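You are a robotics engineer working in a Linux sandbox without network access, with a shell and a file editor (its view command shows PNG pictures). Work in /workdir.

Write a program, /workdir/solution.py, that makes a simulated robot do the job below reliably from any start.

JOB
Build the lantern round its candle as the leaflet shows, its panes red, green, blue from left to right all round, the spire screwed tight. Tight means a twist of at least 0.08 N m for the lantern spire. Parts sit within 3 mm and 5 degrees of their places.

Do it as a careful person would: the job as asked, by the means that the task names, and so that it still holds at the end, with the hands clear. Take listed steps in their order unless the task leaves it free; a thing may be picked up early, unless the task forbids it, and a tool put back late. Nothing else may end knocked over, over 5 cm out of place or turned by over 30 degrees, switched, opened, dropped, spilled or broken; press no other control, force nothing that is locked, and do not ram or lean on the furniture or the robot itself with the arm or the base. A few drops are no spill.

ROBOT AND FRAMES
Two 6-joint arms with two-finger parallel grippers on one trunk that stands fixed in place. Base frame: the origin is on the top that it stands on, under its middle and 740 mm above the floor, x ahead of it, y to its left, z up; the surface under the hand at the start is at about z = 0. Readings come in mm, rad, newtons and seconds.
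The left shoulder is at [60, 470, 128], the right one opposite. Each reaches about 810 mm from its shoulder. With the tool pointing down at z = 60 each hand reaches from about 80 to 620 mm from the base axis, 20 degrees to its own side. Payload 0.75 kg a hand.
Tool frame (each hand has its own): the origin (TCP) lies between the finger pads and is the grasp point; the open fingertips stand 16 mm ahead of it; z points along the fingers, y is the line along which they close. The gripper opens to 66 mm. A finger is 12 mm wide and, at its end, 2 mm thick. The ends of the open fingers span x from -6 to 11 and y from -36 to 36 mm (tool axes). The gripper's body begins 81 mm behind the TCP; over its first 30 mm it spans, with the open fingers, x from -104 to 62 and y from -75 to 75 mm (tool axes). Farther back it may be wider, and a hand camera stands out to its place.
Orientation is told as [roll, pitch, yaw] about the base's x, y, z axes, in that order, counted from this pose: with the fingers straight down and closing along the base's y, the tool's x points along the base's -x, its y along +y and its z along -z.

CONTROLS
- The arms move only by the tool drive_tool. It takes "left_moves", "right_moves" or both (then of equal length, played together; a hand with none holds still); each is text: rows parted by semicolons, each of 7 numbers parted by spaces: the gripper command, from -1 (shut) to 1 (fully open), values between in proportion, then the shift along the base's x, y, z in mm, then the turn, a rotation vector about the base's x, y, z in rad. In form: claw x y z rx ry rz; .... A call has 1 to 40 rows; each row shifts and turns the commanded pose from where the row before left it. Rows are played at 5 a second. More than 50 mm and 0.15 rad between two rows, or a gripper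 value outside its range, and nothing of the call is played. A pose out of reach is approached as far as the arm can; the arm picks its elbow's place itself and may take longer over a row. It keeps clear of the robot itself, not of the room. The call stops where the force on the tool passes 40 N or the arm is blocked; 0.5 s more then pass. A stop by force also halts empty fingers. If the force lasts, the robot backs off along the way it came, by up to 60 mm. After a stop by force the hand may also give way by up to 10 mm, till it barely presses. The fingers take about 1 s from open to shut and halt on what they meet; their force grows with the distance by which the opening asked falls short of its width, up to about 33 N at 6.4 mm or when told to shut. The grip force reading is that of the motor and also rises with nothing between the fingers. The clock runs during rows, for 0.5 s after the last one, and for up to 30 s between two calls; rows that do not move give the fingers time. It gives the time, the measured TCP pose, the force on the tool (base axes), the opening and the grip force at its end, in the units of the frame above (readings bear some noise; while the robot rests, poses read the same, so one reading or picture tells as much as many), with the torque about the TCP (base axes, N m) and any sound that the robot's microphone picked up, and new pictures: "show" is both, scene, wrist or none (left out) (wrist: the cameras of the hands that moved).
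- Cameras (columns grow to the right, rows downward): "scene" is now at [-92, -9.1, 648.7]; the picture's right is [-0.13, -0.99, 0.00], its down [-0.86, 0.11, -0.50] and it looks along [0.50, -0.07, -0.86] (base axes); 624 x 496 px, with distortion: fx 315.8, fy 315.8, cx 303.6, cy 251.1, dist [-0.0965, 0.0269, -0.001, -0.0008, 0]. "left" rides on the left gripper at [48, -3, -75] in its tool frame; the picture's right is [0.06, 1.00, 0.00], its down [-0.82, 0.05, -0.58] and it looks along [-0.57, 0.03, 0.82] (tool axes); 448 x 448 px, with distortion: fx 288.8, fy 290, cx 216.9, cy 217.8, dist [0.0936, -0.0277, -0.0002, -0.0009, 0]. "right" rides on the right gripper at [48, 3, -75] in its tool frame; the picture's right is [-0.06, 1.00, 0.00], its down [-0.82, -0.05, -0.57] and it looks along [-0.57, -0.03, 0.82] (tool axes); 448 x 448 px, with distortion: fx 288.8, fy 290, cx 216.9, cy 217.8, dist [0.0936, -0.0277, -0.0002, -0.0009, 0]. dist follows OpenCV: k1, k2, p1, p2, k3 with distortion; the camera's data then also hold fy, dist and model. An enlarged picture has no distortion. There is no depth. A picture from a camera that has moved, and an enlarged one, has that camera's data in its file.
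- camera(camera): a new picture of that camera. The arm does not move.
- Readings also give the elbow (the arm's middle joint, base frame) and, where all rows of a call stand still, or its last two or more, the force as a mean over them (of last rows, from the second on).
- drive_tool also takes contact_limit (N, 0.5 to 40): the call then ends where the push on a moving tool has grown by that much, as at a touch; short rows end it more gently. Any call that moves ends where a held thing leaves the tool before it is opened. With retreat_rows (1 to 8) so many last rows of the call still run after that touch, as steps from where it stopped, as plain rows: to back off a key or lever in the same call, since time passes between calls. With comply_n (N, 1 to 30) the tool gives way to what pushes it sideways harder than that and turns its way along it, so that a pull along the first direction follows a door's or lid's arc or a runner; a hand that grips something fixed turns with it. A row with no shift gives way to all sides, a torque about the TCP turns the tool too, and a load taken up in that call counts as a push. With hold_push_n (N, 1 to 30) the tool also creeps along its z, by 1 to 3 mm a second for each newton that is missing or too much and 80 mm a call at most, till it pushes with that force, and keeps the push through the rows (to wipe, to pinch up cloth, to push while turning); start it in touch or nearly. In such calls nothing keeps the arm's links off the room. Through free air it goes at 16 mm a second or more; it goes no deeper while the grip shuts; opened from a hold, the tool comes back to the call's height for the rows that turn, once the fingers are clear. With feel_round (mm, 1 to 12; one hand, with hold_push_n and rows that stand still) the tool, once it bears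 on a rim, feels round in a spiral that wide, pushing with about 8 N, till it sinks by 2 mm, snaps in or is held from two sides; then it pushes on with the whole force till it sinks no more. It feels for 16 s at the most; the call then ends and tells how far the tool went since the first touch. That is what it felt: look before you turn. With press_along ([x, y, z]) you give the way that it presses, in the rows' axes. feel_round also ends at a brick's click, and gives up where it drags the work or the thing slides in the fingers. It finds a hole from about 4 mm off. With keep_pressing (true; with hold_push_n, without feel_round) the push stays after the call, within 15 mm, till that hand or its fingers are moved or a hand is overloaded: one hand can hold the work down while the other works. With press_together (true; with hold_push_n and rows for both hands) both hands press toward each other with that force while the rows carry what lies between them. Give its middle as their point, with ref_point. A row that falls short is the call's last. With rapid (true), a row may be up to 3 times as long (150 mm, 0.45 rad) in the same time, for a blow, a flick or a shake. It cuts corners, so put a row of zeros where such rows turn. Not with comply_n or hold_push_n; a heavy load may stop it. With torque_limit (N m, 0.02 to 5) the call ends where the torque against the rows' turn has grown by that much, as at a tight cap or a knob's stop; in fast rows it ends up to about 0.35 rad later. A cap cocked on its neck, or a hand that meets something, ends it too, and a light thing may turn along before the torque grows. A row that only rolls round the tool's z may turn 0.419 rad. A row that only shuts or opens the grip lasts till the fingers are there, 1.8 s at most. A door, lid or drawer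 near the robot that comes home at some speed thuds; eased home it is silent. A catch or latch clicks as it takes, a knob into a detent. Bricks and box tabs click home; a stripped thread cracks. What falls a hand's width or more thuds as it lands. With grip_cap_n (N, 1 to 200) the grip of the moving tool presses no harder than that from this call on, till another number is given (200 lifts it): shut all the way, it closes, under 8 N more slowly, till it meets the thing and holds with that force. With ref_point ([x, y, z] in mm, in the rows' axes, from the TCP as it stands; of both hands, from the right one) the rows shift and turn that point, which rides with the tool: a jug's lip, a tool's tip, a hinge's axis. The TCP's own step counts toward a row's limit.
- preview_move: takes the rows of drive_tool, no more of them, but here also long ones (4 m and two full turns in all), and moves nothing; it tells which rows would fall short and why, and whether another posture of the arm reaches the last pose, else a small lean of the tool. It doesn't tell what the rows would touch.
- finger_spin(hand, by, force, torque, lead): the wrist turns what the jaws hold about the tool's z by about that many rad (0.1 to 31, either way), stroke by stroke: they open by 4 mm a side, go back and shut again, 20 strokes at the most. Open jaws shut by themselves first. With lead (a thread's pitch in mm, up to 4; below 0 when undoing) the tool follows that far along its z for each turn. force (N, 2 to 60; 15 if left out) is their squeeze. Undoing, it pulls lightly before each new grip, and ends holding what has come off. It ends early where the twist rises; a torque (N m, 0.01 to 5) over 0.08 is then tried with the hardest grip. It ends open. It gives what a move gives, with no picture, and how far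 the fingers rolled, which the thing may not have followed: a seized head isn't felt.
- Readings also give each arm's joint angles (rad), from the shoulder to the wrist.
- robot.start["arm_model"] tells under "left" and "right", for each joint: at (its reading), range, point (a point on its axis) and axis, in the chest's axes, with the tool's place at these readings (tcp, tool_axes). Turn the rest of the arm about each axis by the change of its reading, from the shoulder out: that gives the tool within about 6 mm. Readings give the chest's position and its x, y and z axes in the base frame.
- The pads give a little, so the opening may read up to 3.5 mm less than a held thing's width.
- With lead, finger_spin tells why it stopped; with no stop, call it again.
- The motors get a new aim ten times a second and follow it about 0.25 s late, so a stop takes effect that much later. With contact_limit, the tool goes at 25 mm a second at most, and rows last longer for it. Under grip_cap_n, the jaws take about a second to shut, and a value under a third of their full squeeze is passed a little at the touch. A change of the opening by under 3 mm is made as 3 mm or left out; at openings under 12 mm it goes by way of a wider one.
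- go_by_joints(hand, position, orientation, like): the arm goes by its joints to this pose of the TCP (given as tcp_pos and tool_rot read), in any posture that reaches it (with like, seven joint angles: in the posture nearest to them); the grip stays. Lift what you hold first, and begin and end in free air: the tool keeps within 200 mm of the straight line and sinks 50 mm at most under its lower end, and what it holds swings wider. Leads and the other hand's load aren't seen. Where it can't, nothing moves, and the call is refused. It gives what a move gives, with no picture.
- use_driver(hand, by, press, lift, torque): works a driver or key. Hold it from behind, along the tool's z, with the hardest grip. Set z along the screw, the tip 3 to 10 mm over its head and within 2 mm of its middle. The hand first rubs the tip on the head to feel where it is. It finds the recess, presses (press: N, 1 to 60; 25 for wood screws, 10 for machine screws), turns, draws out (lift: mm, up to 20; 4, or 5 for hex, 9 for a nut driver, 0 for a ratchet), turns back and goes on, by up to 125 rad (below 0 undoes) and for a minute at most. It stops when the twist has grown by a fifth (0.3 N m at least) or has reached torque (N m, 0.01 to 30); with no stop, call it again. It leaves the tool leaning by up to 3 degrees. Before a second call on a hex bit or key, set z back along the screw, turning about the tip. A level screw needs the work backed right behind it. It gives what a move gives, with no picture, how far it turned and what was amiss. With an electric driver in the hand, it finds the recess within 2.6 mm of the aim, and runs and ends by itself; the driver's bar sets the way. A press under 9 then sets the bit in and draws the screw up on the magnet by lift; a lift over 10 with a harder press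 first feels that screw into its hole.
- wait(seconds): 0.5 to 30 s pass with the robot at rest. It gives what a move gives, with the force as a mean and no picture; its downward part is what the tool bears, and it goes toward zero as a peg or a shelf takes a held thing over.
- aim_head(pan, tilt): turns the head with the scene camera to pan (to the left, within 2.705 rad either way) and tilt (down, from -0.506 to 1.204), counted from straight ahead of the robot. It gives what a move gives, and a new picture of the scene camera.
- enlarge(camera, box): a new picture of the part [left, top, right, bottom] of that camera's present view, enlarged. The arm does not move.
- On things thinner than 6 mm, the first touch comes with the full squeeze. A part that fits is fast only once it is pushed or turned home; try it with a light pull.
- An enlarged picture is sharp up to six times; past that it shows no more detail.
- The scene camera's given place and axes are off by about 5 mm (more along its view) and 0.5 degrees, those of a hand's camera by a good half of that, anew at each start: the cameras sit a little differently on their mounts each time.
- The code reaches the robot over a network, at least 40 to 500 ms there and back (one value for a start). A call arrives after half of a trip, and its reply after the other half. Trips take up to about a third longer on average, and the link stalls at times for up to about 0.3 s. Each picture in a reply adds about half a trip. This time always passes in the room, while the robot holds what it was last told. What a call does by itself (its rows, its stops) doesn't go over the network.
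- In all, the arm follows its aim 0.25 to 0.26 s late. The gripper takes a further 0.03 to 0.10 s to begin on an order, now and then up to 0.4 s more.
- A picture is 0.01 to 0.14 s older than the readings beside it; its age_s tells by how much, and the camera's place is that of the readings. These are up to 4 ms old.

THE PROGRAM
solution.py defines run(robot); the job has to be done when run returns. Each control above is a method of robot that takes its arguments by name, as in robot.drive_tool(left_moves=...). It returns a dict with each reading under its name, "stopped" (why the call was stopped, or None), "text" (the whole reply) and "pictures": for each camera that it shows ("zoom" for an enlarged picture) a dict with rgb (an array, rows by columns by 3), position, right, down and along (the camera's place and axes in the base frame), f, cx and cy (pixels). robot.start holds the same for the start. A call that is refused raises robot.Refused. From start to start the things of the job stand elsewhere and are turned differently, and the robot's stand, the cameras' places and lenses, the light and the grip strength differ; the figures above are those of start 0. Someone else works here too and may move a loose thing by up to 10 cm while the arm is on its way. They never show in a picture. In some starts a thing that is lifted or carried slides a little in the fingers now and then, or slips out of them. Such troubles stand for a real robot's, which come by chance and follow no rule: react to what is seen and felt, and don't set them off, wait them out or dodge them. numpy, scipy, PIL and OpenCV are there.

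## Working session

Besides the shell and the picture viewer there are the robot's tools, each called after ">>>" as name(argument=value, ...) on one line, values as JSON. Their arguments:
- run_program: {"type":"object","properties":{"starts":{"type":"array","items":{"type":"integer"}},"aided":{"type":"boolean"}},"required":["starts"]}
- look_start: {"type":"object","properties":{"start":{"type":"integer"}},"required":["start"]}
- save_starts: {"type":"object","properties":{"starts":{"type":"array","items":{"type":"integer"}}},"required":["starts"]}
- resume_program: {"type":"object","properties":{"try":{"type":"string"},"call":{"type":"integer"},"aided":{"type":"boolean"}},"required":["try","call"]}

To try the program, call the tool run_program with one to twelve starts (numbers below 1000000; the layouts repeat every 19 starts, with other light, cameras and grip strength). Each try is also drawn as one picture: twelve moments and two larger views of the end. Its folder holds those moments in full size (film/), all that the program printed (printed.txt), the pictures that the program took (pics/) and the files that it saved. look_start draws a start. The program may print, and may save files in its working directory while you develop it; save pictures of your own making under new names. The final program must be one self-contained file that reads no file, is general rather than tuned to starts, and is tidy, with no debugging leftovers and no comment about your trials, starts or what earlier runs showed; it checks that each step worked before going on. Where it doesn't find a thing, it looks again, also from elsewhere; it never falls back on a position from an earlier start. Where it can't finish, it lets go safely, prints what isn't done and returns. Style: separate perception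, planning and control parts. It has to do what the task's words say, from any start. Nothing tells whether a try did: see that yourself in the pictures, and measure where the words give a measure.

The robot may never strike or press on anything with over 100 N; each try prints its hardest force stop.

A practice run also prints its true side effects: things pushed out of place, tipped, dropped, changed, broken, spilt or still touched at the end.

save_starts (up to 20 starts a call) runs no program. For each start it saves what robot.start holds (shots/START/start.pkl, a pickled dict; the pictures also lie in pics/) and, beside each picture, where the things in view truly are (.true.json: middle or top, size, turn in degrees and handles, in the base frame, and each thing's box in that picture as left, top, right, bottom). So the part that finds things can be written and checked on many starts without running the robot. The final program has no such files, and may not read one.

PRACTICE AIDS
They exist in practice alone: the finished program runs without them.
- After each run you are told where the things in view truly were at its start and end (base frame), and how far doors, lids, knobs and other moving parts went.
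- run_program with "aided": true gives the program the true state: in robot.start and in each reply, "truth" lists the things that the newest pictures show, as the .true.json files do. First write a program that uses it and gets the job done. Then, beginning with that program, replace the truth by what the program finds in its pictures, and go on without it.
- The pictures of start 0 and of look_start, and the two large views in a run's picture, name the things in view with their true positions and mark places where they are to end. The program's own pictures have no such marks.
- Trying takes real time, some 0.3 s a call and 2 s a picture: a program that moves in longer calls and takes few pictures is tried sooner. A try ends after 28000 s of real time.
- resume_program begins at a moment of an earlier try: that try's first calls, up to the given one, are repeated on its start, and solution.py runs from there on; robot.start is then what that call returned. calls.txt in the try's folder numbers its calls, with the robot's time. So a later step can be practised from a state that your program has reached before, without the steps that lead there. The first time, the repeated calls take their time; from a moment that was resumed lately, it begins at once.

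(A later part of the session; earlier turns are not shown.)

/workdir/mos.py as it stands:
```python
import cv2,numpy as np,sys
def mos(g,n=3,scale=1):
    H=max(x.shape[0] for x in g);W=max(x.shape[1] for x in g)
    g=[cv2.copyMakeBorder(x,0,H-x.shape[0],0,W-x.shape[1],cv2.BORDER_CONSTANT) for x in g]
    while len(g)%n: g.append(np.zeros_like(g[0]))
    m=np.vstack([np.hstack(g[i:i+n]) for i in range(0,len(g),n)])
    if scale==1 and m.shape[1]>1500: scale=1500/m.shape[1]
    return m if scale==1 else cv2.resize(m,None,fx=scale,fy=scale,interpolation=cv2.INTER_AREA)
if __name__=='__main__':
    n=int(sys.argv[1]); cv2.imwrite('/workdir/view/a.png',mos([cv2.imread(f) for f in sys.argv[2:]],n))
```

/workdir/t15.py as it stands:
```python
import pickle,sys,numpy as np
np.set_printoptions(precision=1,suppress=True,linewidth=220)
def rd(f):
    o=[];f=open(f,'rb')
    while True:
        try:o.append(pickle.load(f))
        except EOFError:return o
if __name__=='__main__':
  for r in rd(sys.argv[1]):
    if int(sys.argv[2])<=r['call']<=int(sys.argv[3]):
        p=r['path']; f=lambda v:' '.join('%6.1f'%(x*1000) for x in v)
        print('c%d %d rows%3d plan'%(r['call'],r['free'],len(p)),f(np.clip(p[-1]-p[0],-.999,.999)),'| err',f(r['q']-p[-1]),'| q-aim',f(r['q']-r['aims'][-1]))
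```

```bash
cd /workdir
awk '/== screw/,/c350/' runs/033_start28/log.txt | cut -c1-140 | tail -22; echo; awk '/== screw/,/c340/' runs/033_start29/log.txt | cut -c1-140 | tail -32; python3 t15.py runs/033_start29/lag.pkl 312 326 | cut -c1-170
```

```text
1126.8 c585 [168] roof sup 0.69 n 297 [ 0.85 -1.25 -3.94  0.29  0.04 -0.02]
1128.4 c586   lower 3.00 [0.86 0.01 1.42] [  2.9 -10.6   1.1]
1129.5 c587   lower -0.50 [0.48 0.07 1.55] [ 2.8 -9.9  2.5]
1135.6 c591 [169] foot sup 0.57 n 690 [  3.03 -10.99   2.05  -0.24  -0.48   0.52]
1135.6 c592 [170] roof sup 0.43 n 327 [  5.16 -12.1    1.94  -1.32  -1.9    2.95]
1135.6 c592 TROUBLE the roof is not where it was
1141.2 c595 [171] search roof 0 0.51 [0.58 0.04 0.39 0.44] sup 0.51 n 123 
1141.2 c596 [172] search roof 1 0.18 [0.58 0.04 0.39 0.44] sup 0.18 n 57 
1141.2 c597 [173] search roof 2 0.19 [0.58 0.04 0.39 0.44] sup 0.19 n 147 
1145.3 c599 [174] search roof 0 0.22 [0.57 0.12 0.05 0.54] sup 0.22 n 138 
1145.3 c600 [175] search roof 1 0.20 [0.57 0.12 0.05 0.54] sup 0.20 n 51 
1145.3 c601 [176] search roof 2 0.04 [0.57 0.12 0.05 0.54] sup 0.17 n 121 
1149.9 c603 [177] search roof 0 0.17 [0.51] sup 0.17 n 35 
1149.9 c603 TROUBLE the roof is not where it was
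1152.0 c605 [178] search roof 0 0.37 [0.57 0.04 0.36 0.49] sup 0.37 n 157 
1152.0 c606 [179] search roof 1 0.27 [0.57 0.04 0.36 0.49] sup 0.27 n 69 
1152.0 c607 [180] search roof 2 0.19 [0.57 0.04 0.36 0.49] sup 0.19 n 146 
1156.0 c609 [181] search roof 0 0.37 [0.53 0.12 0.06 0.53] sup 0.37 n 131 
1156.0 c610 [182] search roof 1 0.28 [0.53 0.12 0.06 0.53] sup 0.28 n 90 
1156.0 c611 [183] search roof 2 0.04 [0.53 0.12 0.06 0.53] sup 0.19 n 144 
1160.2 c613 [184] search roof 0 0.34 [0.57] sup 0.34 n 99 
1160.2 c613 TROUBLE the roof is not where it was

 580.2 c296 == screw the spire tight
 585.6 c297 spots [array([230., 270.]), array([200., 240.]), array([230., 210.])]
 589.0 c299 [92] spire sup 0.95 n 272 [-3.43 -3.35  1.01  0.23  0.37  0.92]
 592.0 c300 at spire [-0.02 -2.68  0.35 -0.1   0.    0.04] tilt 27.76
 593.5 c301 width 27.60
 601.7 c304 [93] held spire sup 0.88 n 201 [-0.72 -0.31 -1.23 -0.58  0.74  0.03]
 604.9 c305   down [-0.94 -0.61 -0.07  0.06  0.09  0.45] [-0.4 -0.1  5.4]
 607.9 c308 [94] spire sup 0.92 n 266 [-0.66 -0.93 -0.17 -0.01  0.02 -0.  ]
 613.7 c310 [95] spire sup 0.90 n 225 [ 0.38 -1.    0.32  0.08 -0.08 -0.  ]
 616.9 c311 at spire [-0.51 -1.01  1.36  0.17 -0.3   0.16] tilt 0.43
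 618.3 c312 width 26.60
 630.9 c316 [96] held spire sup 0.95 n 168 [-1.28 -0.13 -0.45 -0.3  -0.16  0.01]
 630.9 c317 [97] roof sup 0.89 n 399 [-1.84 -1.93  0.95 -0.03 -0.21 -0.87]
 634.2 c318   over [-1.58  0.62 18.89]
 635.5 c319   over [-1.2   0.77 17.61]
 636.8 c320   over [ 0.19 -0.06 14.62]
 638.7 c321   lower 2.00 [-1.34  0.36  8.73] [ 3.2 -8.7  7.5]
 638.7 c322 [98] roof sup 0.90 n 295 [ 0.14  0.31 -0.24  0.02 -0.04  0.02]
 640.2 c324 [99] roof sup 0.89 n 308 [ 0.54  0.17 -0.32 -0.04 -0.09  0.01]
 640.2 c324   lifted 4.18 followed False
 644.0 c327 [100] held spire sup 0.94 n 165 [ 0.01  0.    0.05 -0.03  0.05 -0.01]
 644.0 c328 [101] roof sup 0.87 n 391 [ 0.31 -0.27 -0.65 -0.05 -0.09  0.02]
 647.4 c329   over [-1.29  0.22 19.18]
 648.7 c330   over [-0.87  0.01 16.21]
 650.0 c331   over [-0.43 -0.21 14.51]
 651.9 c332   lower 2.00 [-1.31  0.06  9.41] [ 1.6 -8.7  5.9]
 651.9 c333 [102] roof sup 0.90 n 288 [ 0.26  0.51  0.42  0.07 -0.02  0.03]
 653.4 c335 [103] roof sup 0.89 n 310 [ 0.22  0.38  0.4  -0.01 -0.02  0.03]
 653.4 c335   lifted 6.44 followed False
 657.0 c338 [104] held spire sup 0.95 n 166 [-0.01  0.03 -0.02  0.1   0.02  0.  ]
 657.0 c339 [105] roof sup 0.87 n 387 [ 0.01  0.37 -0.19  0.09  0.01  0.03]
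 660.6 c340   over [-2.58  0.62 18.23]
c313 1 rows  6 plan    0.0  -95.1  -55.8    1.2  150.9   -1.9 | err    5.8    7.4   -0.7    0.3    2.9    0.6 | q-aim    7.3   31.4   10.4   -0.9   -3.6    1.7
c315 1 rows 41 plan  417.7  420.3 -999.0   10.6  757.9 -999.0 | err    4.4    9.3  -21.8    1.9   12.3    1.0 | q-aim    3.7   13.7  -10.6    0.7   10.3    2.1
c318 1 rows  8 plan   -0.5   70.1   12.5   -4.1   -8.3  -12.6 | err    0.8    8.0  -15.5   -0.6    7.7   -1.1 | q-aim    2.4   13.1  -13.6    0.9    9.0    0.0
c319 1 rows  3 plan   -0.8   -9.2   24.1    0.6  -15.1    1.1 | err    1.5    9.8  -20.7   -1.2   14.1   -0.3 | q-aim    3.2   52.5  -19.9   -1.0   16.1    0.2
c320 1 rows  3 plan   -2.0  -13.8   33.6    1.2  -23.0   -0.2 | err    1.2    7.1  -13.2   -1.5   11.1   -0.1 | q-aim    4.9   49.8  -12.9   -1.3   13.5    0.4
c321 0 rows  6 plan   -0.7  -10.1   58.0    1.5  -53.0    0.5 | err    0.2   -0.7  -21.4   -0.4   12.1   -1.8 | q-aim    1.9   42.3  -21.4   -1.6   15.1   -1.4
c323 0 rows  2 plan    0.0   -3.0    0.0    0.0    0.0    0.0 | err    0.1    1.9  -12.4   -0.6   11.3   -0.6 | q-aim    1.7   44.9   -6.1   -0.5   11.2   -0.1
c325 0 rows  4 plan   -0.0    4.8  -34.6   -0.0   29.9   -0.0 | err    0.3   11.7  -16.3    0.8   10.0    1.0 | q-aim    2.0   17.0   -3.8    0.9    6.8    1.4
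c326 1 rows  5 plan   -0.6  -74.5    5.3    0.2    6.2    1.4 | err    0.6    9.8   -7.9    0.5   13.6   -1.6 | q-aim    2.2   51.6   -6.3    0.6   11.8   -1.9
```

```bash
cd /workdir && grep -E "^\s*\S+ c\d*|\[(8[7-9]|9[0-9]|10[0-3])\]" runs/033_start28/log.txt | grep -E "\[(9[0-9]|10[0-3])\]" | cut -c1-60 | tr '\n' ';'; python3 - <<'E'
import cv2
from mos import mos
f=lambda s,n:cv2.imread(f'/workdir/runs/033_start{s}/ov/{n:03d}.jpg')
cv2.imwrite('/workdir/view/a.png',mos([f(28,97),f(28,98),f(28,141),f(28,142),f(29,95),f(29,96),f(29,97),f(29,98)],4))
E
```

```text
 556.5 c300 [90] spire sup 0.84 n 209 [ 1.25 -0.25  0.48 -0.; 567.9 c305 [91] held spire sup 0.97 n 216 [-0.11 -0.03  0.8; 567.9 c306 [92] roof sup 0.90 n 451 [ 6.   -3.23 -0.16 -0.2; 573.9 c310 [93] roof sup 0.89 n 240 [ 0.27 -0.32  0.22 -0.3; 575.9 c313 [94] roof sup 0.89 n 239 [ 1.17 -0.86  3.46 -0.8; 581.7 c319 [95] roof sup 0.77 n 406 [-0.07  1.19 -0.21  0.2; 581.7 c320 [96] spire sup 0.95 n 229 [ 0.23 -0.52 -0.2   0.; 588.4 c327 [97] roof sup 0.87 n 560 [ 0.2  -0.07  0.07  0.0; 588.4 c328 [98] spire sup 0.96 n 230 [-0.05 -0.01  0.    0.; 594.7 c335 [99] roof sup 0.86 n 554 [-0.01 -0.08  0.03 -0.0; 594.7 c336 [100] spire sup 0.96 n 231 [-0.01 -0.   -0.01 -0; 601.1 c343 [101] roof sup 0.86 n 555 [-0.06  0.03 -0.17  0.; 601.1 c344 [102] spire sup 0.96 n 230 [-0.04  0.01 -0.03 -0; 608.9 c352 [103] roof sup 0.88 n 559 [ 0.22 -0.17  0.15 -0.;grep: warning: stray \ before d
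```

View /workdir/view/a.png

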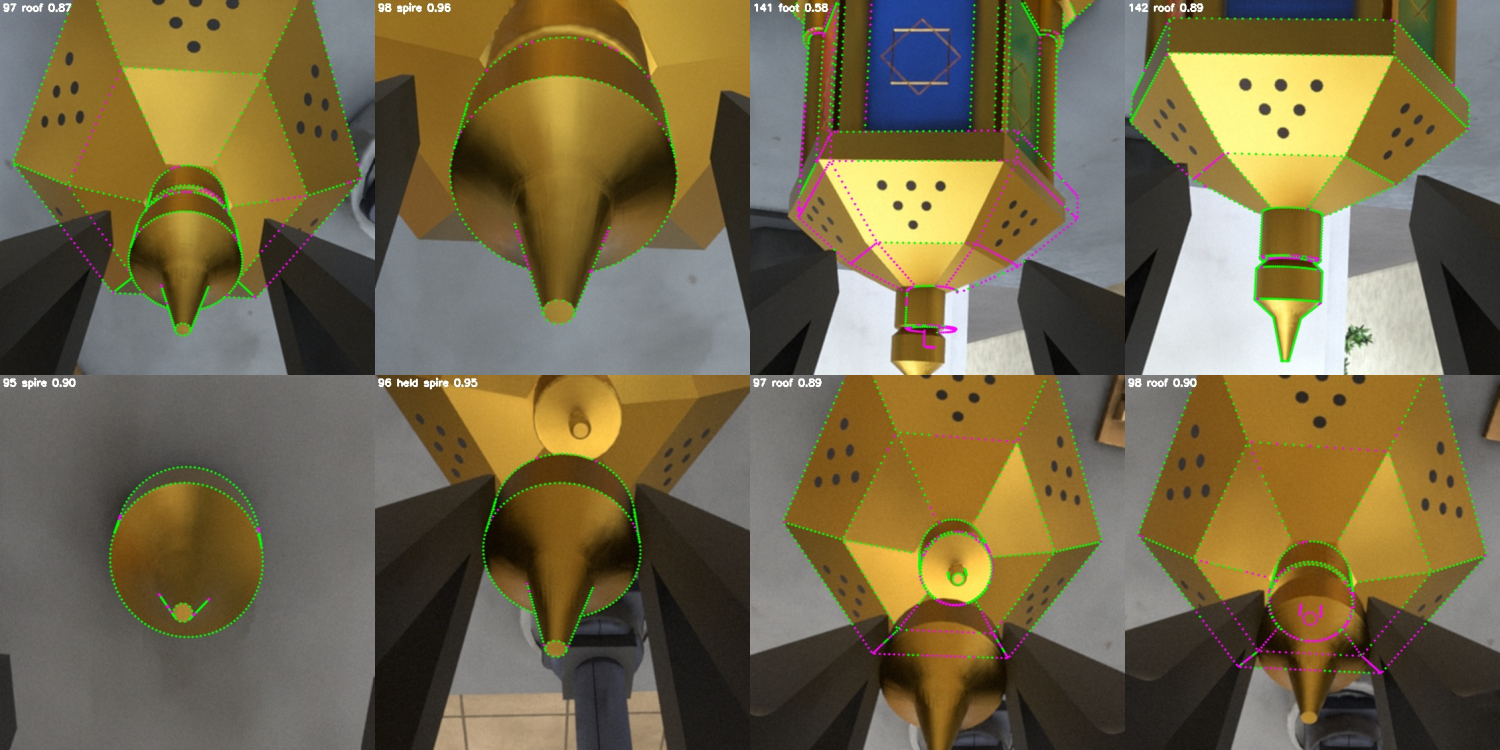

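```bash
cd /workdir && wc -l src/*.py && ls
```

```text
   91 src/a_geometry.py
  133 src/b_shape.py
  170 src/c_parts.py
  234 src/d_fit.py
  142 src/e_world.py
  121 src/f_survey.py
   71 src/g_kin.py
  250 src/h_arm.py
   43 src/i_calibration.py
  141 src/j_planner.py
  145 src/k_grasps.py
  277 src/l_skills.py
  241 src/m_job.py
 2059 total
__pycache__
dev.py
devhooks.py
ed.py
exp.py
id5.pkl
lab.py
lags.py
layouts.py
lg.py
m_fing.py
m_foot.py
m_more.py
m_peg.py
m_rack.py
m_rest.py
mos.py
ov.py
pics
rec.py
replay.py
runs
shots
solution.py
src
start0
t1.py
t10.py
t11.py
t12.py
t13.py
t14.py
t15.py
t16.py
t17.py
t18.py
t19.py
t2.py
t20.py
t21.py
t22.py
t23.py
t24.py
t25.py
t26.py
t3.py
t4.py
t5.py
t6.py
t7.py
t8.py
t9.py
view
xp.py
```

```bash
cd /workdir && cat src/m_job.py
```

```text
from l_skills import *
# =============================================================================
# The job
# =============================================================================

HEAD_VIEWS = [(0.0, 1.0), (0.5, 1.1), (-0.5, 1.1)]
THREAD_PITCH, TIGHT, TIGHTENING = 1.0, 0.1, 0.14
STROKE_START, STROKE = -1.5, 3.0
TRIES = 5


class Job(Skills):
    def steps(self):
        """The leaflet's steps in their order."""
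        world = self.world
        yield "find the parts", self.survey
        yield "bring the foot within reach of both hands", self.prepare_site
        yield "set the candle in its cup", self.fit_candle
        for k in range(6):
            yield f"set post {k + 1} in its socket", lambda count=k + 1: self.fit_post(count)
        for k in range(6):
            yield f"slide in pane {k + 1} ({PANE_COLOURS[k % 3]})", lambda index=k: self.fit_pane(index)
        yield "put the roof on", self.fit_roof
        yield "screw the spire tight", self.fit_spire
        yield "centre the roof", self.centre_roof

    def run(self):
        steps = list(self.steps())
        for done, (name, step) in enumerate(steps):
            log("==", name)  # dev
            if not self.attempt(step):
                print("Not done:", "; ".join(name for name, _ in steps[done:]))
                break
            checkpoint(self, str(done))  # dev
        else:
            print("The lantern is built.")
        for arm in self.arms:
            self.park(arm)

    def attempt(self, step):
        trouble = None
        for _ in range(TRIES):
            try:
                if trouble:
                    self.recover(trouble)
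                step()
                return True
            except Trouble as error:
                print(f"Trouble: {error}.")
                log("TROUBLE", error)  # dev
                trouble = error
        return False

    # ---- finding things

    def survey(self):
        world = self.world
        for arm in self.arms:
            self.park(arm)
        self.head.aim(*HEAD_VIEWS[0])
        for thing in (world.leaflet, world.pane_rack, world.foot, world.post_rack, world.roof, world.spire, world.candle):
            if not thing.known:
                self.find(thing)
        sort_panes(self.head.look(apply(world.pane_rack.pose, world.assembly(world.pane_rack).corners), 10), world)

    def find(self, thing):
        """Searches the table for a thing, with the head turned this way and that."""
        thing.holder = thing.local = None
        for k, angles in enumerate(HEAD_VIEWS):
            if k:
                self.head.aim(*angles)
            where = search(self.head.look, self.world, thing)
            if where is not None:
                log("found", thing.name, apply(where, thing.centre), lean(where) / DEG)  # dev
                return thing.put(thing.settled(where))
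        raise Lost(thing)

    def recover(self, trouble):
        lost = getattr(trouble, "thing", None)
        for arm in self.arms:
            for part in self.world.load_of(arm):
                if not self.holds(arm, part):
                    lost = part
                    part.holder = part.local = None
        if lost is not None:
            if lost.holder in (self.world.post_rack, self.world.pane_rack):
                lost = lost.holder
            for arm in self.arms:
                self.park(arm)
            self.head.aim(*HEAD_VIEWS[0])
            self.find(lost)

    # ---- moving loose parts

    def set_upright(self, part, receiver, keep_out=()):
        """Stands a round part on a free spot that the receiving arm can reach."""
        arm = part.holder or self.nearest(part.middle)
        self.ready(arm)
        spots = plan_spots(self.world, part, [(arm, 590 if part.lying else 500), (receiver, 490)], keep_out)
        log("spots", spots)  # dev
        places = [upright((*spot, 0), yaw) for spot in spots for yaw in np.arange(12) * np.pi / 6]
        if part.holder is None and part.lying:
            down = turn(EZ, heading(-part.pose[2, :3]))
            rim = shift(x=0.7 * part.shape.bounds[1, 0])
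            places = [place @ rim @ turn(EY, 10 * DEG) @ inverse(down @ rim) for place in places]
            self.take(arm, part, places, grips=lambda: lying_grips(part, (55, 48, 42, 62)))
            self.lift(arm, part)
        elif part.holder is None:
            self.take(arm, part, places)
            self.lift(arm, part)
        self.put_down(arm, part, places)

    def fetch(self, arm, part, base, seats):
        """Gets the part into this hand, held so as to suit one of the seats."""
        if part.holder is arm:
            return
        depth = HANDLING[part.name].seat_depth
        self.ready(arm)
        if part.holder is None and (part.lying or plan_grasp(
                self.planner(arm, [part]), part, [base.pose @ seat for seat in seats], depth)[0] is None):
            self.set_upright(part, arm)
            self.ready(arm)
        self.take(arm, part, [base.pose @ seat for seat in seats], depth)
        self.lift(arm, part)

    def fit(self, arm, part, base, seat):
        self.fetch(arm, part, base, part.likes(seat))
        self.insert(arm, part, base, part.likes(seat))

    # ---- the steps

    def prepare_site(self):
        world, foot = self.world, self.world.foot
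        site = plan_site(world, *self.arms, [world.candle, world.spire])
        log("site", site[:3, 3], "foot", foot.middle)  # dev
        room = building_room(foot, site)
        for part in (world.candle, world.spire):
            to_way = way_gap(part.middle[None], foot.middle, site[:3, 3])
            if part.holder or to_way < 115 or np.linalg.norm((part.middle - site[:3, 3])[:2]) < 135 and part is world.spire:
                self.set_upright(part, self.nearest(site[:3, 3] if part is world.spire else part.middle), [room])
        for _ in range(3):
            if np.linalg.norm((foot.middle - site[:3, 3])[:2]) < 15:
                break
            arm = self.nearest(foot.middle, site[:3, 3])
            self.ready(arm)
            self.slide_foot(arm, site)

    def fit_candle(self):
        candle, foot = self.world.candle, self.world.foot
        if candle.holder is not foot:
            self.fit(candle.holder or self.nearest(candle.middle), candle, foot, CUP)

    def fit_post(self, count):
        world, arm = self.world, self.arms[0]
        loose = [post for post in world.posts if post.holder is not world.foot]
        if len(loose) > 6 - count:
            free = [seat for seat in SOCKETS if all(np.linalg.norm((seat - post.local)[:3, 3]) > 10
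                                                    for post in world.posts if post not in loose)]
            seat = max(free, key=lambda seat: np.linalg.norm(apply(world.foot.pose, seat[:3, 3]) - arm.chain.shoulder))
            post = min(loose, key=lambda post: (post.holder is world.post_rack, np.linalg.norm(post.middle - world.foot.middle)))
            self.fit(arm, post, world.foot, seat)

    def fit_pane(self, index):
        world, arm = self.world, self.arms[1]
        loose = [pane for pane in world.panes if pane.holder is not world.foot]
        if len(loose) > 5 - index:
            pane = min((pane for pane in loose if pane.colour == PANE_COLOURS[index % 3]),
                       key=lambda pane: (pane.holder is world.pane_rack, np.linalg.norm(pane.middle - world.foot.middle)))
            self.fit(arm, pane, world.foot, SLOTS[index])

    def fit_roof(self):
        roof, foot = self.world.roof, self.world.foot
        if roof.holder is not foot:
            self.fit(self.arms[1], roof, foot, ROOF_SEAT)

    def fit_spire(self):
        spire, roof = self.world.spire, self.world.roof
        arm = self.nearest(roof.middle)
        if spire.holder is not roof:
            self.fetch(arm, spire, roof, spire.likes(SPIRE_SEAT))
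            seats = sorted(spire.likes(SPIRE_SEAT), key=lambda seat: abs(
                arm.joints_for(self.tool_for(spire, roof, seat, 0.0))[5] - STROKE_START))
            self.enter(arm, spire, roof, seats[:2], self.caught)
            arm.roll(STROKE, torque_limit=TIGHT)
            spire.put(spire.pose, roof)
        for _ in range(16):
            gap = self.regrip_spire(arm)
            if gap < 0.8:
                break
            arm.open_to(0, grip_cap_n=8)
            through = arm.roll(STROKE, torque_limit=TIGHT)
            log("  stroke", gap, arm.width, arm.reading("wrist_torque"))  # dev
            if not through and gap < 2:
                self.regrip_spire(arm)
                break
        for _ in range(5):
            if arm.spin_tight(TIGHTENING, THREAD_PITCH) >= TIGHT and self.regrip_spire(arm) < 1.2:
                break
        else:
            raise Trouble("the spire does not get tight")
        arm.move(shift(z=45) @ arm.pose)

    def regrip_spire(self, arm):
        """Opens the fingers and sets them round the spire for the next stroke. Gives the gap under it."""
        spire, roof = self.world.spire, self.world.roof
        arm.open_to(HANDLING["spire"].opening - 4, grip_cap_n=200)
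        arm.roll(STROKE_START - arm.q[5])
        self.observe(arm, roof, 5, 5)
        self.observe(arm, spire, 5)
        place = apply(spire.pose, (0, 0, 20.5))
        goal = pose(place, turn_between(arm.pose[:3, 2], -EZ) @ arm.pose[:3, :3])
        log("  regrip", difference(arm.pose, goal) * DD, "spire", self.offset(spire, roof, SPIRE_SEAT))  # dev
        if np.abs(difference(goal, arm.pose) * SWAY).max() > 1.8:
            arm.move(goal, fastest=6, slowest=2)
        return self.offset(spire, roof, SPIRE_SEAT)[2]

    def centre_roof(self):
        """Screwing turns and shifts the roof within its play; it is lifted by the spire and set straight."""
        world, roof, spire = self.world, self.world.roof, self.world.spire
        arm = self.nearest(roof.middle)
        for _ in range(4):
            self.go(arm, plan_view(self.planner(arm), world.foot.middle + 90 * EZ, 270, 50, 0))
            self.observe(arm, world.foot)
            self.observe(arm, roof, 6, 5)
            seat = min(roof.likes(ROOF_SEAT), key=lambda seat: np.linalg.norm(difference(seat, roof.local)[3:]))
            error = difference(roof.local, seat)
            log("roof error", error * DD)  # dev
            if np.linalg.norm(error[:3]) < 2.0 and np.linalg.norm(error[3:]) < 3.6 * DEG:
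                return
            grasp, _ = plan_grasp(self.planner(arm, [spire]), spire, [spire.pose])
            arm.claw = 2 * HANDLING["spire"].opening / FULL_OPENING - 1
            self.go(arm, spire.pose @ backed_off(spire, grasp, 15))
            world.foot.put(self.sight(arm, roof, 6, 0) @ inverse(roof.local))
            self.close_on(arm, spire, grasp)
            roof.put(self.sight(arm, roof, 5, 0), arm)
            for height in (3.0, -0.5):
                self.lower(arm, roof, world.foot, seat, height, 2)
            arm.open_to(HANDLING["spire"].opening)
            roof.put(roof.pose, world.foot)
            arm.move(shift(z=45) @ arm.pose)
        raise Trouble("the roof does not sit straight")
```

```bash
cd /workdir && cat src/l_skills.py
```

```text
from k_grasps import *
from i_calibration import *
from devhooks import *  # dev
# =============================================================================
# Control: looking, taking and setting down
# =============================================================================

CALIBRATION_VIEWS = [(0, 0), (25, 90), (25, -90), (20, 155)]
NEAR_BY = spread((10, 10, 1.5), (0.015, 0.015, 0.2))


class Lost(Trouble):
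    """A thing is not where it was thought to be."""

    def __init__(self, thing):
        super().__init__(f"the {thing.name} is not where it was")
        self.thing = thing


class Skills:
    def __init__(self, robot):
        self.link = Link(robot)
        self.world = World()
        self.head = Head(self.link)
        self.arms = [Arm(self.link, side) for side in ("left", "right")]
        self.calibrated = []

    def other(self, arm):
        return self.arms[arm is self.arms[0]]

    def nearest(self, *points):
        return min(self.arms, key=lambda arm: np.linalg.norm(np.array(points) - arm.chain.shoulder, axis=1).max())

    def planner(self, arm, ignore=()):
        return Planner(self.world, arm, self.other(arm), ignore)

    def go(self, arm, tool):
        if tool is None:
            raise Trouble(f"the {arm.side} arm has no posture for this")
        arm.swing(self.planner(arm).route(arm.joints_for(tool)))

    def park(self, arm):
        """Draws the arm in and turns it out of the way."""
        tool = pose(arm.chain.shoulder + (200, 0, 170), FINGERS_DOWN)
        if np.linalg.norm(arm.pose[:3, 3] - tool[:3, 3]) < 40:
            return
        if self.world.leaflet.known:
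            self.go(arm, tool)
        else:
            parked = arm.joints_for(tool)
            arm.swing([np.r_[arm.q[0], parked[1:]], parked])

    def ready(self, arm):
        """Clears the other arm away and makes sure that this one is calibrated."""
        self.park(self.other(arm))
        if arm not in self.calibrated:
            self.calibrate(arm)
            self.calibrated.append(arm)

    def calibrate(self, arm):
        """Finds the errors of the joint readings and of the camera's place from several views of the foot."""
        foot, shots = self.world.foot, []
        surveyed = foot.pose
        arm.open_to(FULL_OPENING)
        for tilt, roll in CALIBRATION_VIEWS:
            self.go(arm, plan_view(self.planner(arm), foot.middle, 260, tilt, roll, least_gap=45))
            if not shots:
                close = arm.look(apply(arm.pose, gripper_shape(arm.width).points), 8)
                close.place(CAMERA_MOUNTS[arm.side])
                arm.mount = camera_mount(close, arm.width)
            shots.append((arm.q, arm.look()))
            sightings = sight_foot(arm, self.world, shots, 45 / len(shots) ** 0.7)
            supports = [support for _, _, support in sightings]
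            log("  calibration", np.array(supports))  # dev
            if max(supports) < 0.4:
                break
            arm.offsets, where, misfit = joint_offsets(arm, sightings, surveyed)
            foot.put(where)
        if min(supports) < SURE or misfit > 2.5:
            arm.offsets = np.zeros(6)
            raise Lost(foot)
        log("calibrated", arm.side, arm.offsets * 1000, "misfit", misfit)  # dev

    def sight(self, arm, thing, reach, turned):
        """Looks at a thing from where the hand is and gives its pose."""
        shape = self.world.assembly(thing)
        view = arm.look(apply(thing.pose, shape.corners), reach)
        found = find_near(view, self.world, thing, [arm.fingers()], reach, turned, NEAR_BY)
        show(view, shape, found, thing.name, thing.pose)  # dev
        if found.support < SURE:
            raise Lost(thing)
        return found.pose

    def observe(self, arm, thing, reach=12.0, turned=0):
        thing.put(self.sight(arm, thing, reach, turned), thing.holder)

    def spot(self, arm, part):
        """Looks at a part that is to be taken. A pane stands edge-on to the hand, so its rack is looked at."""
        if part.holder is self.world.pane_rack:
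            return self.observe(arm, part.holder, 20, 5)
        where = self.sight(arm, part, 20, 10)
        if part.holder is not None:
            part.holder.put(pose((where - part.pose)[:3, 3] * (1, 1, 0)) @ part.holder.pose)
        part.put(where, part.holder)

    def take(self, arm, part, seats, depth=0.0, grips=None):
        """Grips the part in a way that suits one of the seats."""
        handling = HANDLING[part.name]
        for looks in range(5):
            grasp, _ = plan_grasp(self.planner(arm, [part]), part, seats, depth, grips and grips())
            if grasp is None:
                raise Trouble(f"the {arm.side} arm has no grasp for the {part.name}")
            hover = part.pose @ backed_off(part, grasp, STANDOFF)
            if looks and np.abs(difference(hover, arm.pose) * (1, 1, 1, 30, 30, 30)).max() < 14:
                break
            arm.claw = 2 * handling.opening / FULL_OPENING - 1
            self.go(arm, hover)
            self.spot(arm, part)
        self.close_on(arm, part, grasp)
        part.put(arm.pose @ inverse(grasp), arm)
        self.check_hold(arm, part)

    def close_on(self, arm, part, grasp):
        near = part.pose @ backed_off(part, grasp, 10)
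        arm.arrive(np.vstack([arm.line(near, slowest=6), arm.line(part.pose @ grasp, fastest=15, start=near)]))
        log("at", part.name, difference(arm.pose, part.pose @ grasp) * DD, "tilt", 180 - lean(arm.pose) / DEG)  # dev
        arm.open_to(0)
        log("width", arm.width)  # dev

    def holds(self, arm, part):
        return -3.5 < arm.width - HANDLING[part.name].width < 3.5 and arm.width > 0.8

    def check_hold(self, arm, part):
        if not self.holds(arm, part):
            raise Lost(part)

    def check_grip(self, arm, part):
        """Looks at the held part and notes how it lies in the fingers."""
        self.check_hold(arm, part)
        for stray in (1, 3):
            view = arm.look(apply(part.pose, part.shape.corners), 14 * stray)
            found = find_in_hand(view, part, arm, self.world.screens(part), stray)
            show(view, part.shape, found, "held " + part.name, part.pose)  # dev
            if found.support > CERTAIN:
                break
        if found.support < SURE:
            raise Trouble(f"the {part.name} cannot be made out in the hand")
        part.put(found.pose, arm)
        if part.name == "pane":
            part.colour = pane_colour(view, part)

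    def lift(self, arm, part):
        arm.move(shift(z=HANDLING[part.name].rack_depth + CARRY) @ arm.pose, fastest=12, slowest=4)
        self.check_hold(arm, part)

    def let_go(self, arm, part, holder=None):
        """Opens the fingers and draws them back from the part."""
        grasp = inverse(part.local)
        part.put(part.pose, holder)
        arm.open_to(HANDLING[part.name].opening - 4)
        arm.move(part.pose @ backed_off(part, grasp, HOVER), fastest=20, slowest=5)

    def slide_foot(self, arm, site):
        foot = self.world.foot
        self.take(arm, foot, [site], grips=lambda: pushing_grips(foot, site))
        goal = site @ inverse(foot.local)
        start = shift(z=7) @ arm.pose
        goal[2, 3] = start[2, 3]
        arm.follow(np.vstack([arm.line(start), arm.line(goal, fastest=10, start=start)]), free=False)
        log("dragged", difference(arm.pose, goal) * DD, arm.reading("force"), arm.width)  # dev
        self.let_go(arm, foot)
        foot.put(foot.settled(foot.pose))
        self.observe(arm, foot, 15, 25)

    def put_down(self, arm, part, places):
        """Sets the held part on the table in one of these poses."""
        k = plan_seat(self.planner(arm), part, places, 0.0)
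        if k is None:
            raise Trouble(f"the {part.name} cannot be put down as it is held")
        self.go(arm, shift(z=CARRY) @ places[k] @ inverse(part.local))
        self.check_grip(arm, part)
        sunk = apply(places[k], part.shape.corners)[:, 2].min() + 1.0
        arm.follow(arm.line(shift(z=-sunk) @ places[k] @ inverse(part.local), part.local[:3, 3], 6, 2), free=False)
        log("  down", difference(part.pose, places[k]) * DD, arm.reading("force"))  # dev
        self.let_go(arm, part)
        part.put(part.settled(part.pose))
        self.observe(arm, part, 12, 10)

    def align(self, arm, part, base, seats):
        """Holds the part well over the seat that suits the hold, and looks at both. Gives that seat."""
        depth = HANDLING[part.name].seat_depth
        k = plan_seat(self.planner(arm), part, [base.pose @ seat for seat in seats], depth)
        if k is None:
            raise Trouble(f"the {part.name} cannot be set in as it is held")
        over = arm.joints_for(self.tool_for(part, base, seats[k], depth + HOVER))
        arm.swing(self.planner(arm).route(over + (0, -0.07 if part.name == "spire" else -0.055, 0, 0, 0, 0)))
        self.check_grip(arm, part)
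        if part.name != "roof":
            self.observe(arm, base)
        return seats[k]

    def tool_for(self, part, base, seat, height):
        return base.pose @ shift(z=height) @ seat @ inverse(part.local)

    def offset(self, part, base, seat):
        """Where the part's origin is, seen from its seat."""
        return (inverse(base.pose @ seat) @ part.pose)[:3, 3]

    def lower(self, arm, part, base, seat, height, pace):
        """Lowers the held part towards that height over its seat. Gives the height that it got to."""
        arm.follow(arm.line(self.tool_for(part, base, seat, height), part.local[:3, 3], pace, 2), free=False)
        log("  lower", height, self.offset(part, base, seat), arm.reading("force"))  # dev
        return self.offset(part, base, seat)[2]

    def centre_over(self, arm, part, base, seat):
        """Steers the held part over the seat's mouth till the readings show it near enough to the middle."""
        handling, lead = HANDLING[part.name], np.zeros(3)
        for k, height in enumerate((9, 7, 5, 7, 5, 4)):
            goal = self.tool_for(part, base, seat @ pose(lead), handling.seat_depth + height)
            arm.move(goal, point=part.local[:3, 3], fastest=8, slowest=2)
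            aside = self.offset(part, base, seat) * (1, 1, 0)
            log("  over", self.offset(part, base, seat))  # dev
            if np.linalg.norm(aside) < handling.aim:
                return seat @ pose(aside / 2)
            lead = np.clip(lead - 0.5 * aside * (k > 0), -1.2, 1.2)
        return seat

    def enter(self, arm, part, base, seats, entered):
        """Brings the held part into the mouth of one of the seats, as entered() tells. Gives that seat."""
        depth = HANDLING[part.name].seat_depth
        for _ in range(8):
            seat = self.align(arm, part, base, seats)
            self.lower(arm, part, base, self.centre_over(arm, part, base, seat), depth - 7, 3)
            if entered(arm, part, base, seat):
                return seat
            self.hoist(arm, depth + HOVER - self.offset(part, base, seat)[2])
        raise Trouble(f"the {part.name} does not go in")

    def hoist(self, arm, height):
        arm.follow(arm.line(shift(z=height) @ arm.pose, fastest=8, slowest=2), free=False)

    def sunk_in(self, arm, part, base, seat):
        """Whether the hand got low enough, and the part did not merely slide in the fingers."""
        depth = HANDLING[part.name].seat_depth
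        if self.offset(part, base, seat)[2] > depth - 3.5:
            return False
        self.check_grip(arm, part)
        offset = self.offset(part, base, seat)
        log("  seen", offset)  # dev
        return offset[2] < depth - 3 and np.linalg.norm(offset[:2]) < 3

    def caught(self, arm, part, base, seat):
        """Whether the thread has caught: the base then follows a light lift."""
        before, start = self.sight(arm, base, 5, 0), arm.q
        lifted = arm.lift_by_shoulder(2.5)
        followed = (self.sight(arm, base, 7, 0) - before)[2, 3] > 0.4 * lifted > 0.5
        log("  lifted", lifted, "followed", followed)  # dev
        if followed:
            arm.follow(np.linspace(arm.q, start, 4)[1:], free=False)
        return followed

    def insert(self, arm, part, base, seats):
        """Sets the held part into one of the seats; it slides the last of the way where the hand has no room."""
        handling = HANDLING[part.name]
        seat = self.enter(arm, part, base, seats, self.sunk_in)
        planner = self.planner(arm)
        for height in np.arange(-1.0, 0.35 * handling.seat_depth, 2.0):
            if planner.gap(arm.joints_for(self.tool_for(part, base, seat, height)), handling.opening - 4) > 2:
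                break
        if self.lower(arm, part, base, seat, height, 8) > height + 4:
            raise Trouble(f"the {part.name} sticks")
        self.let_go(arm, part, base)
        part.local = seat
        misplaced = difference(self.sight(arm, part, 4.0, 0), part.pose)[:3]
        log("  seated", misplaced)  # dev
        if np.abs(misplaced).max() > 5:
            raise Lost(part)
```

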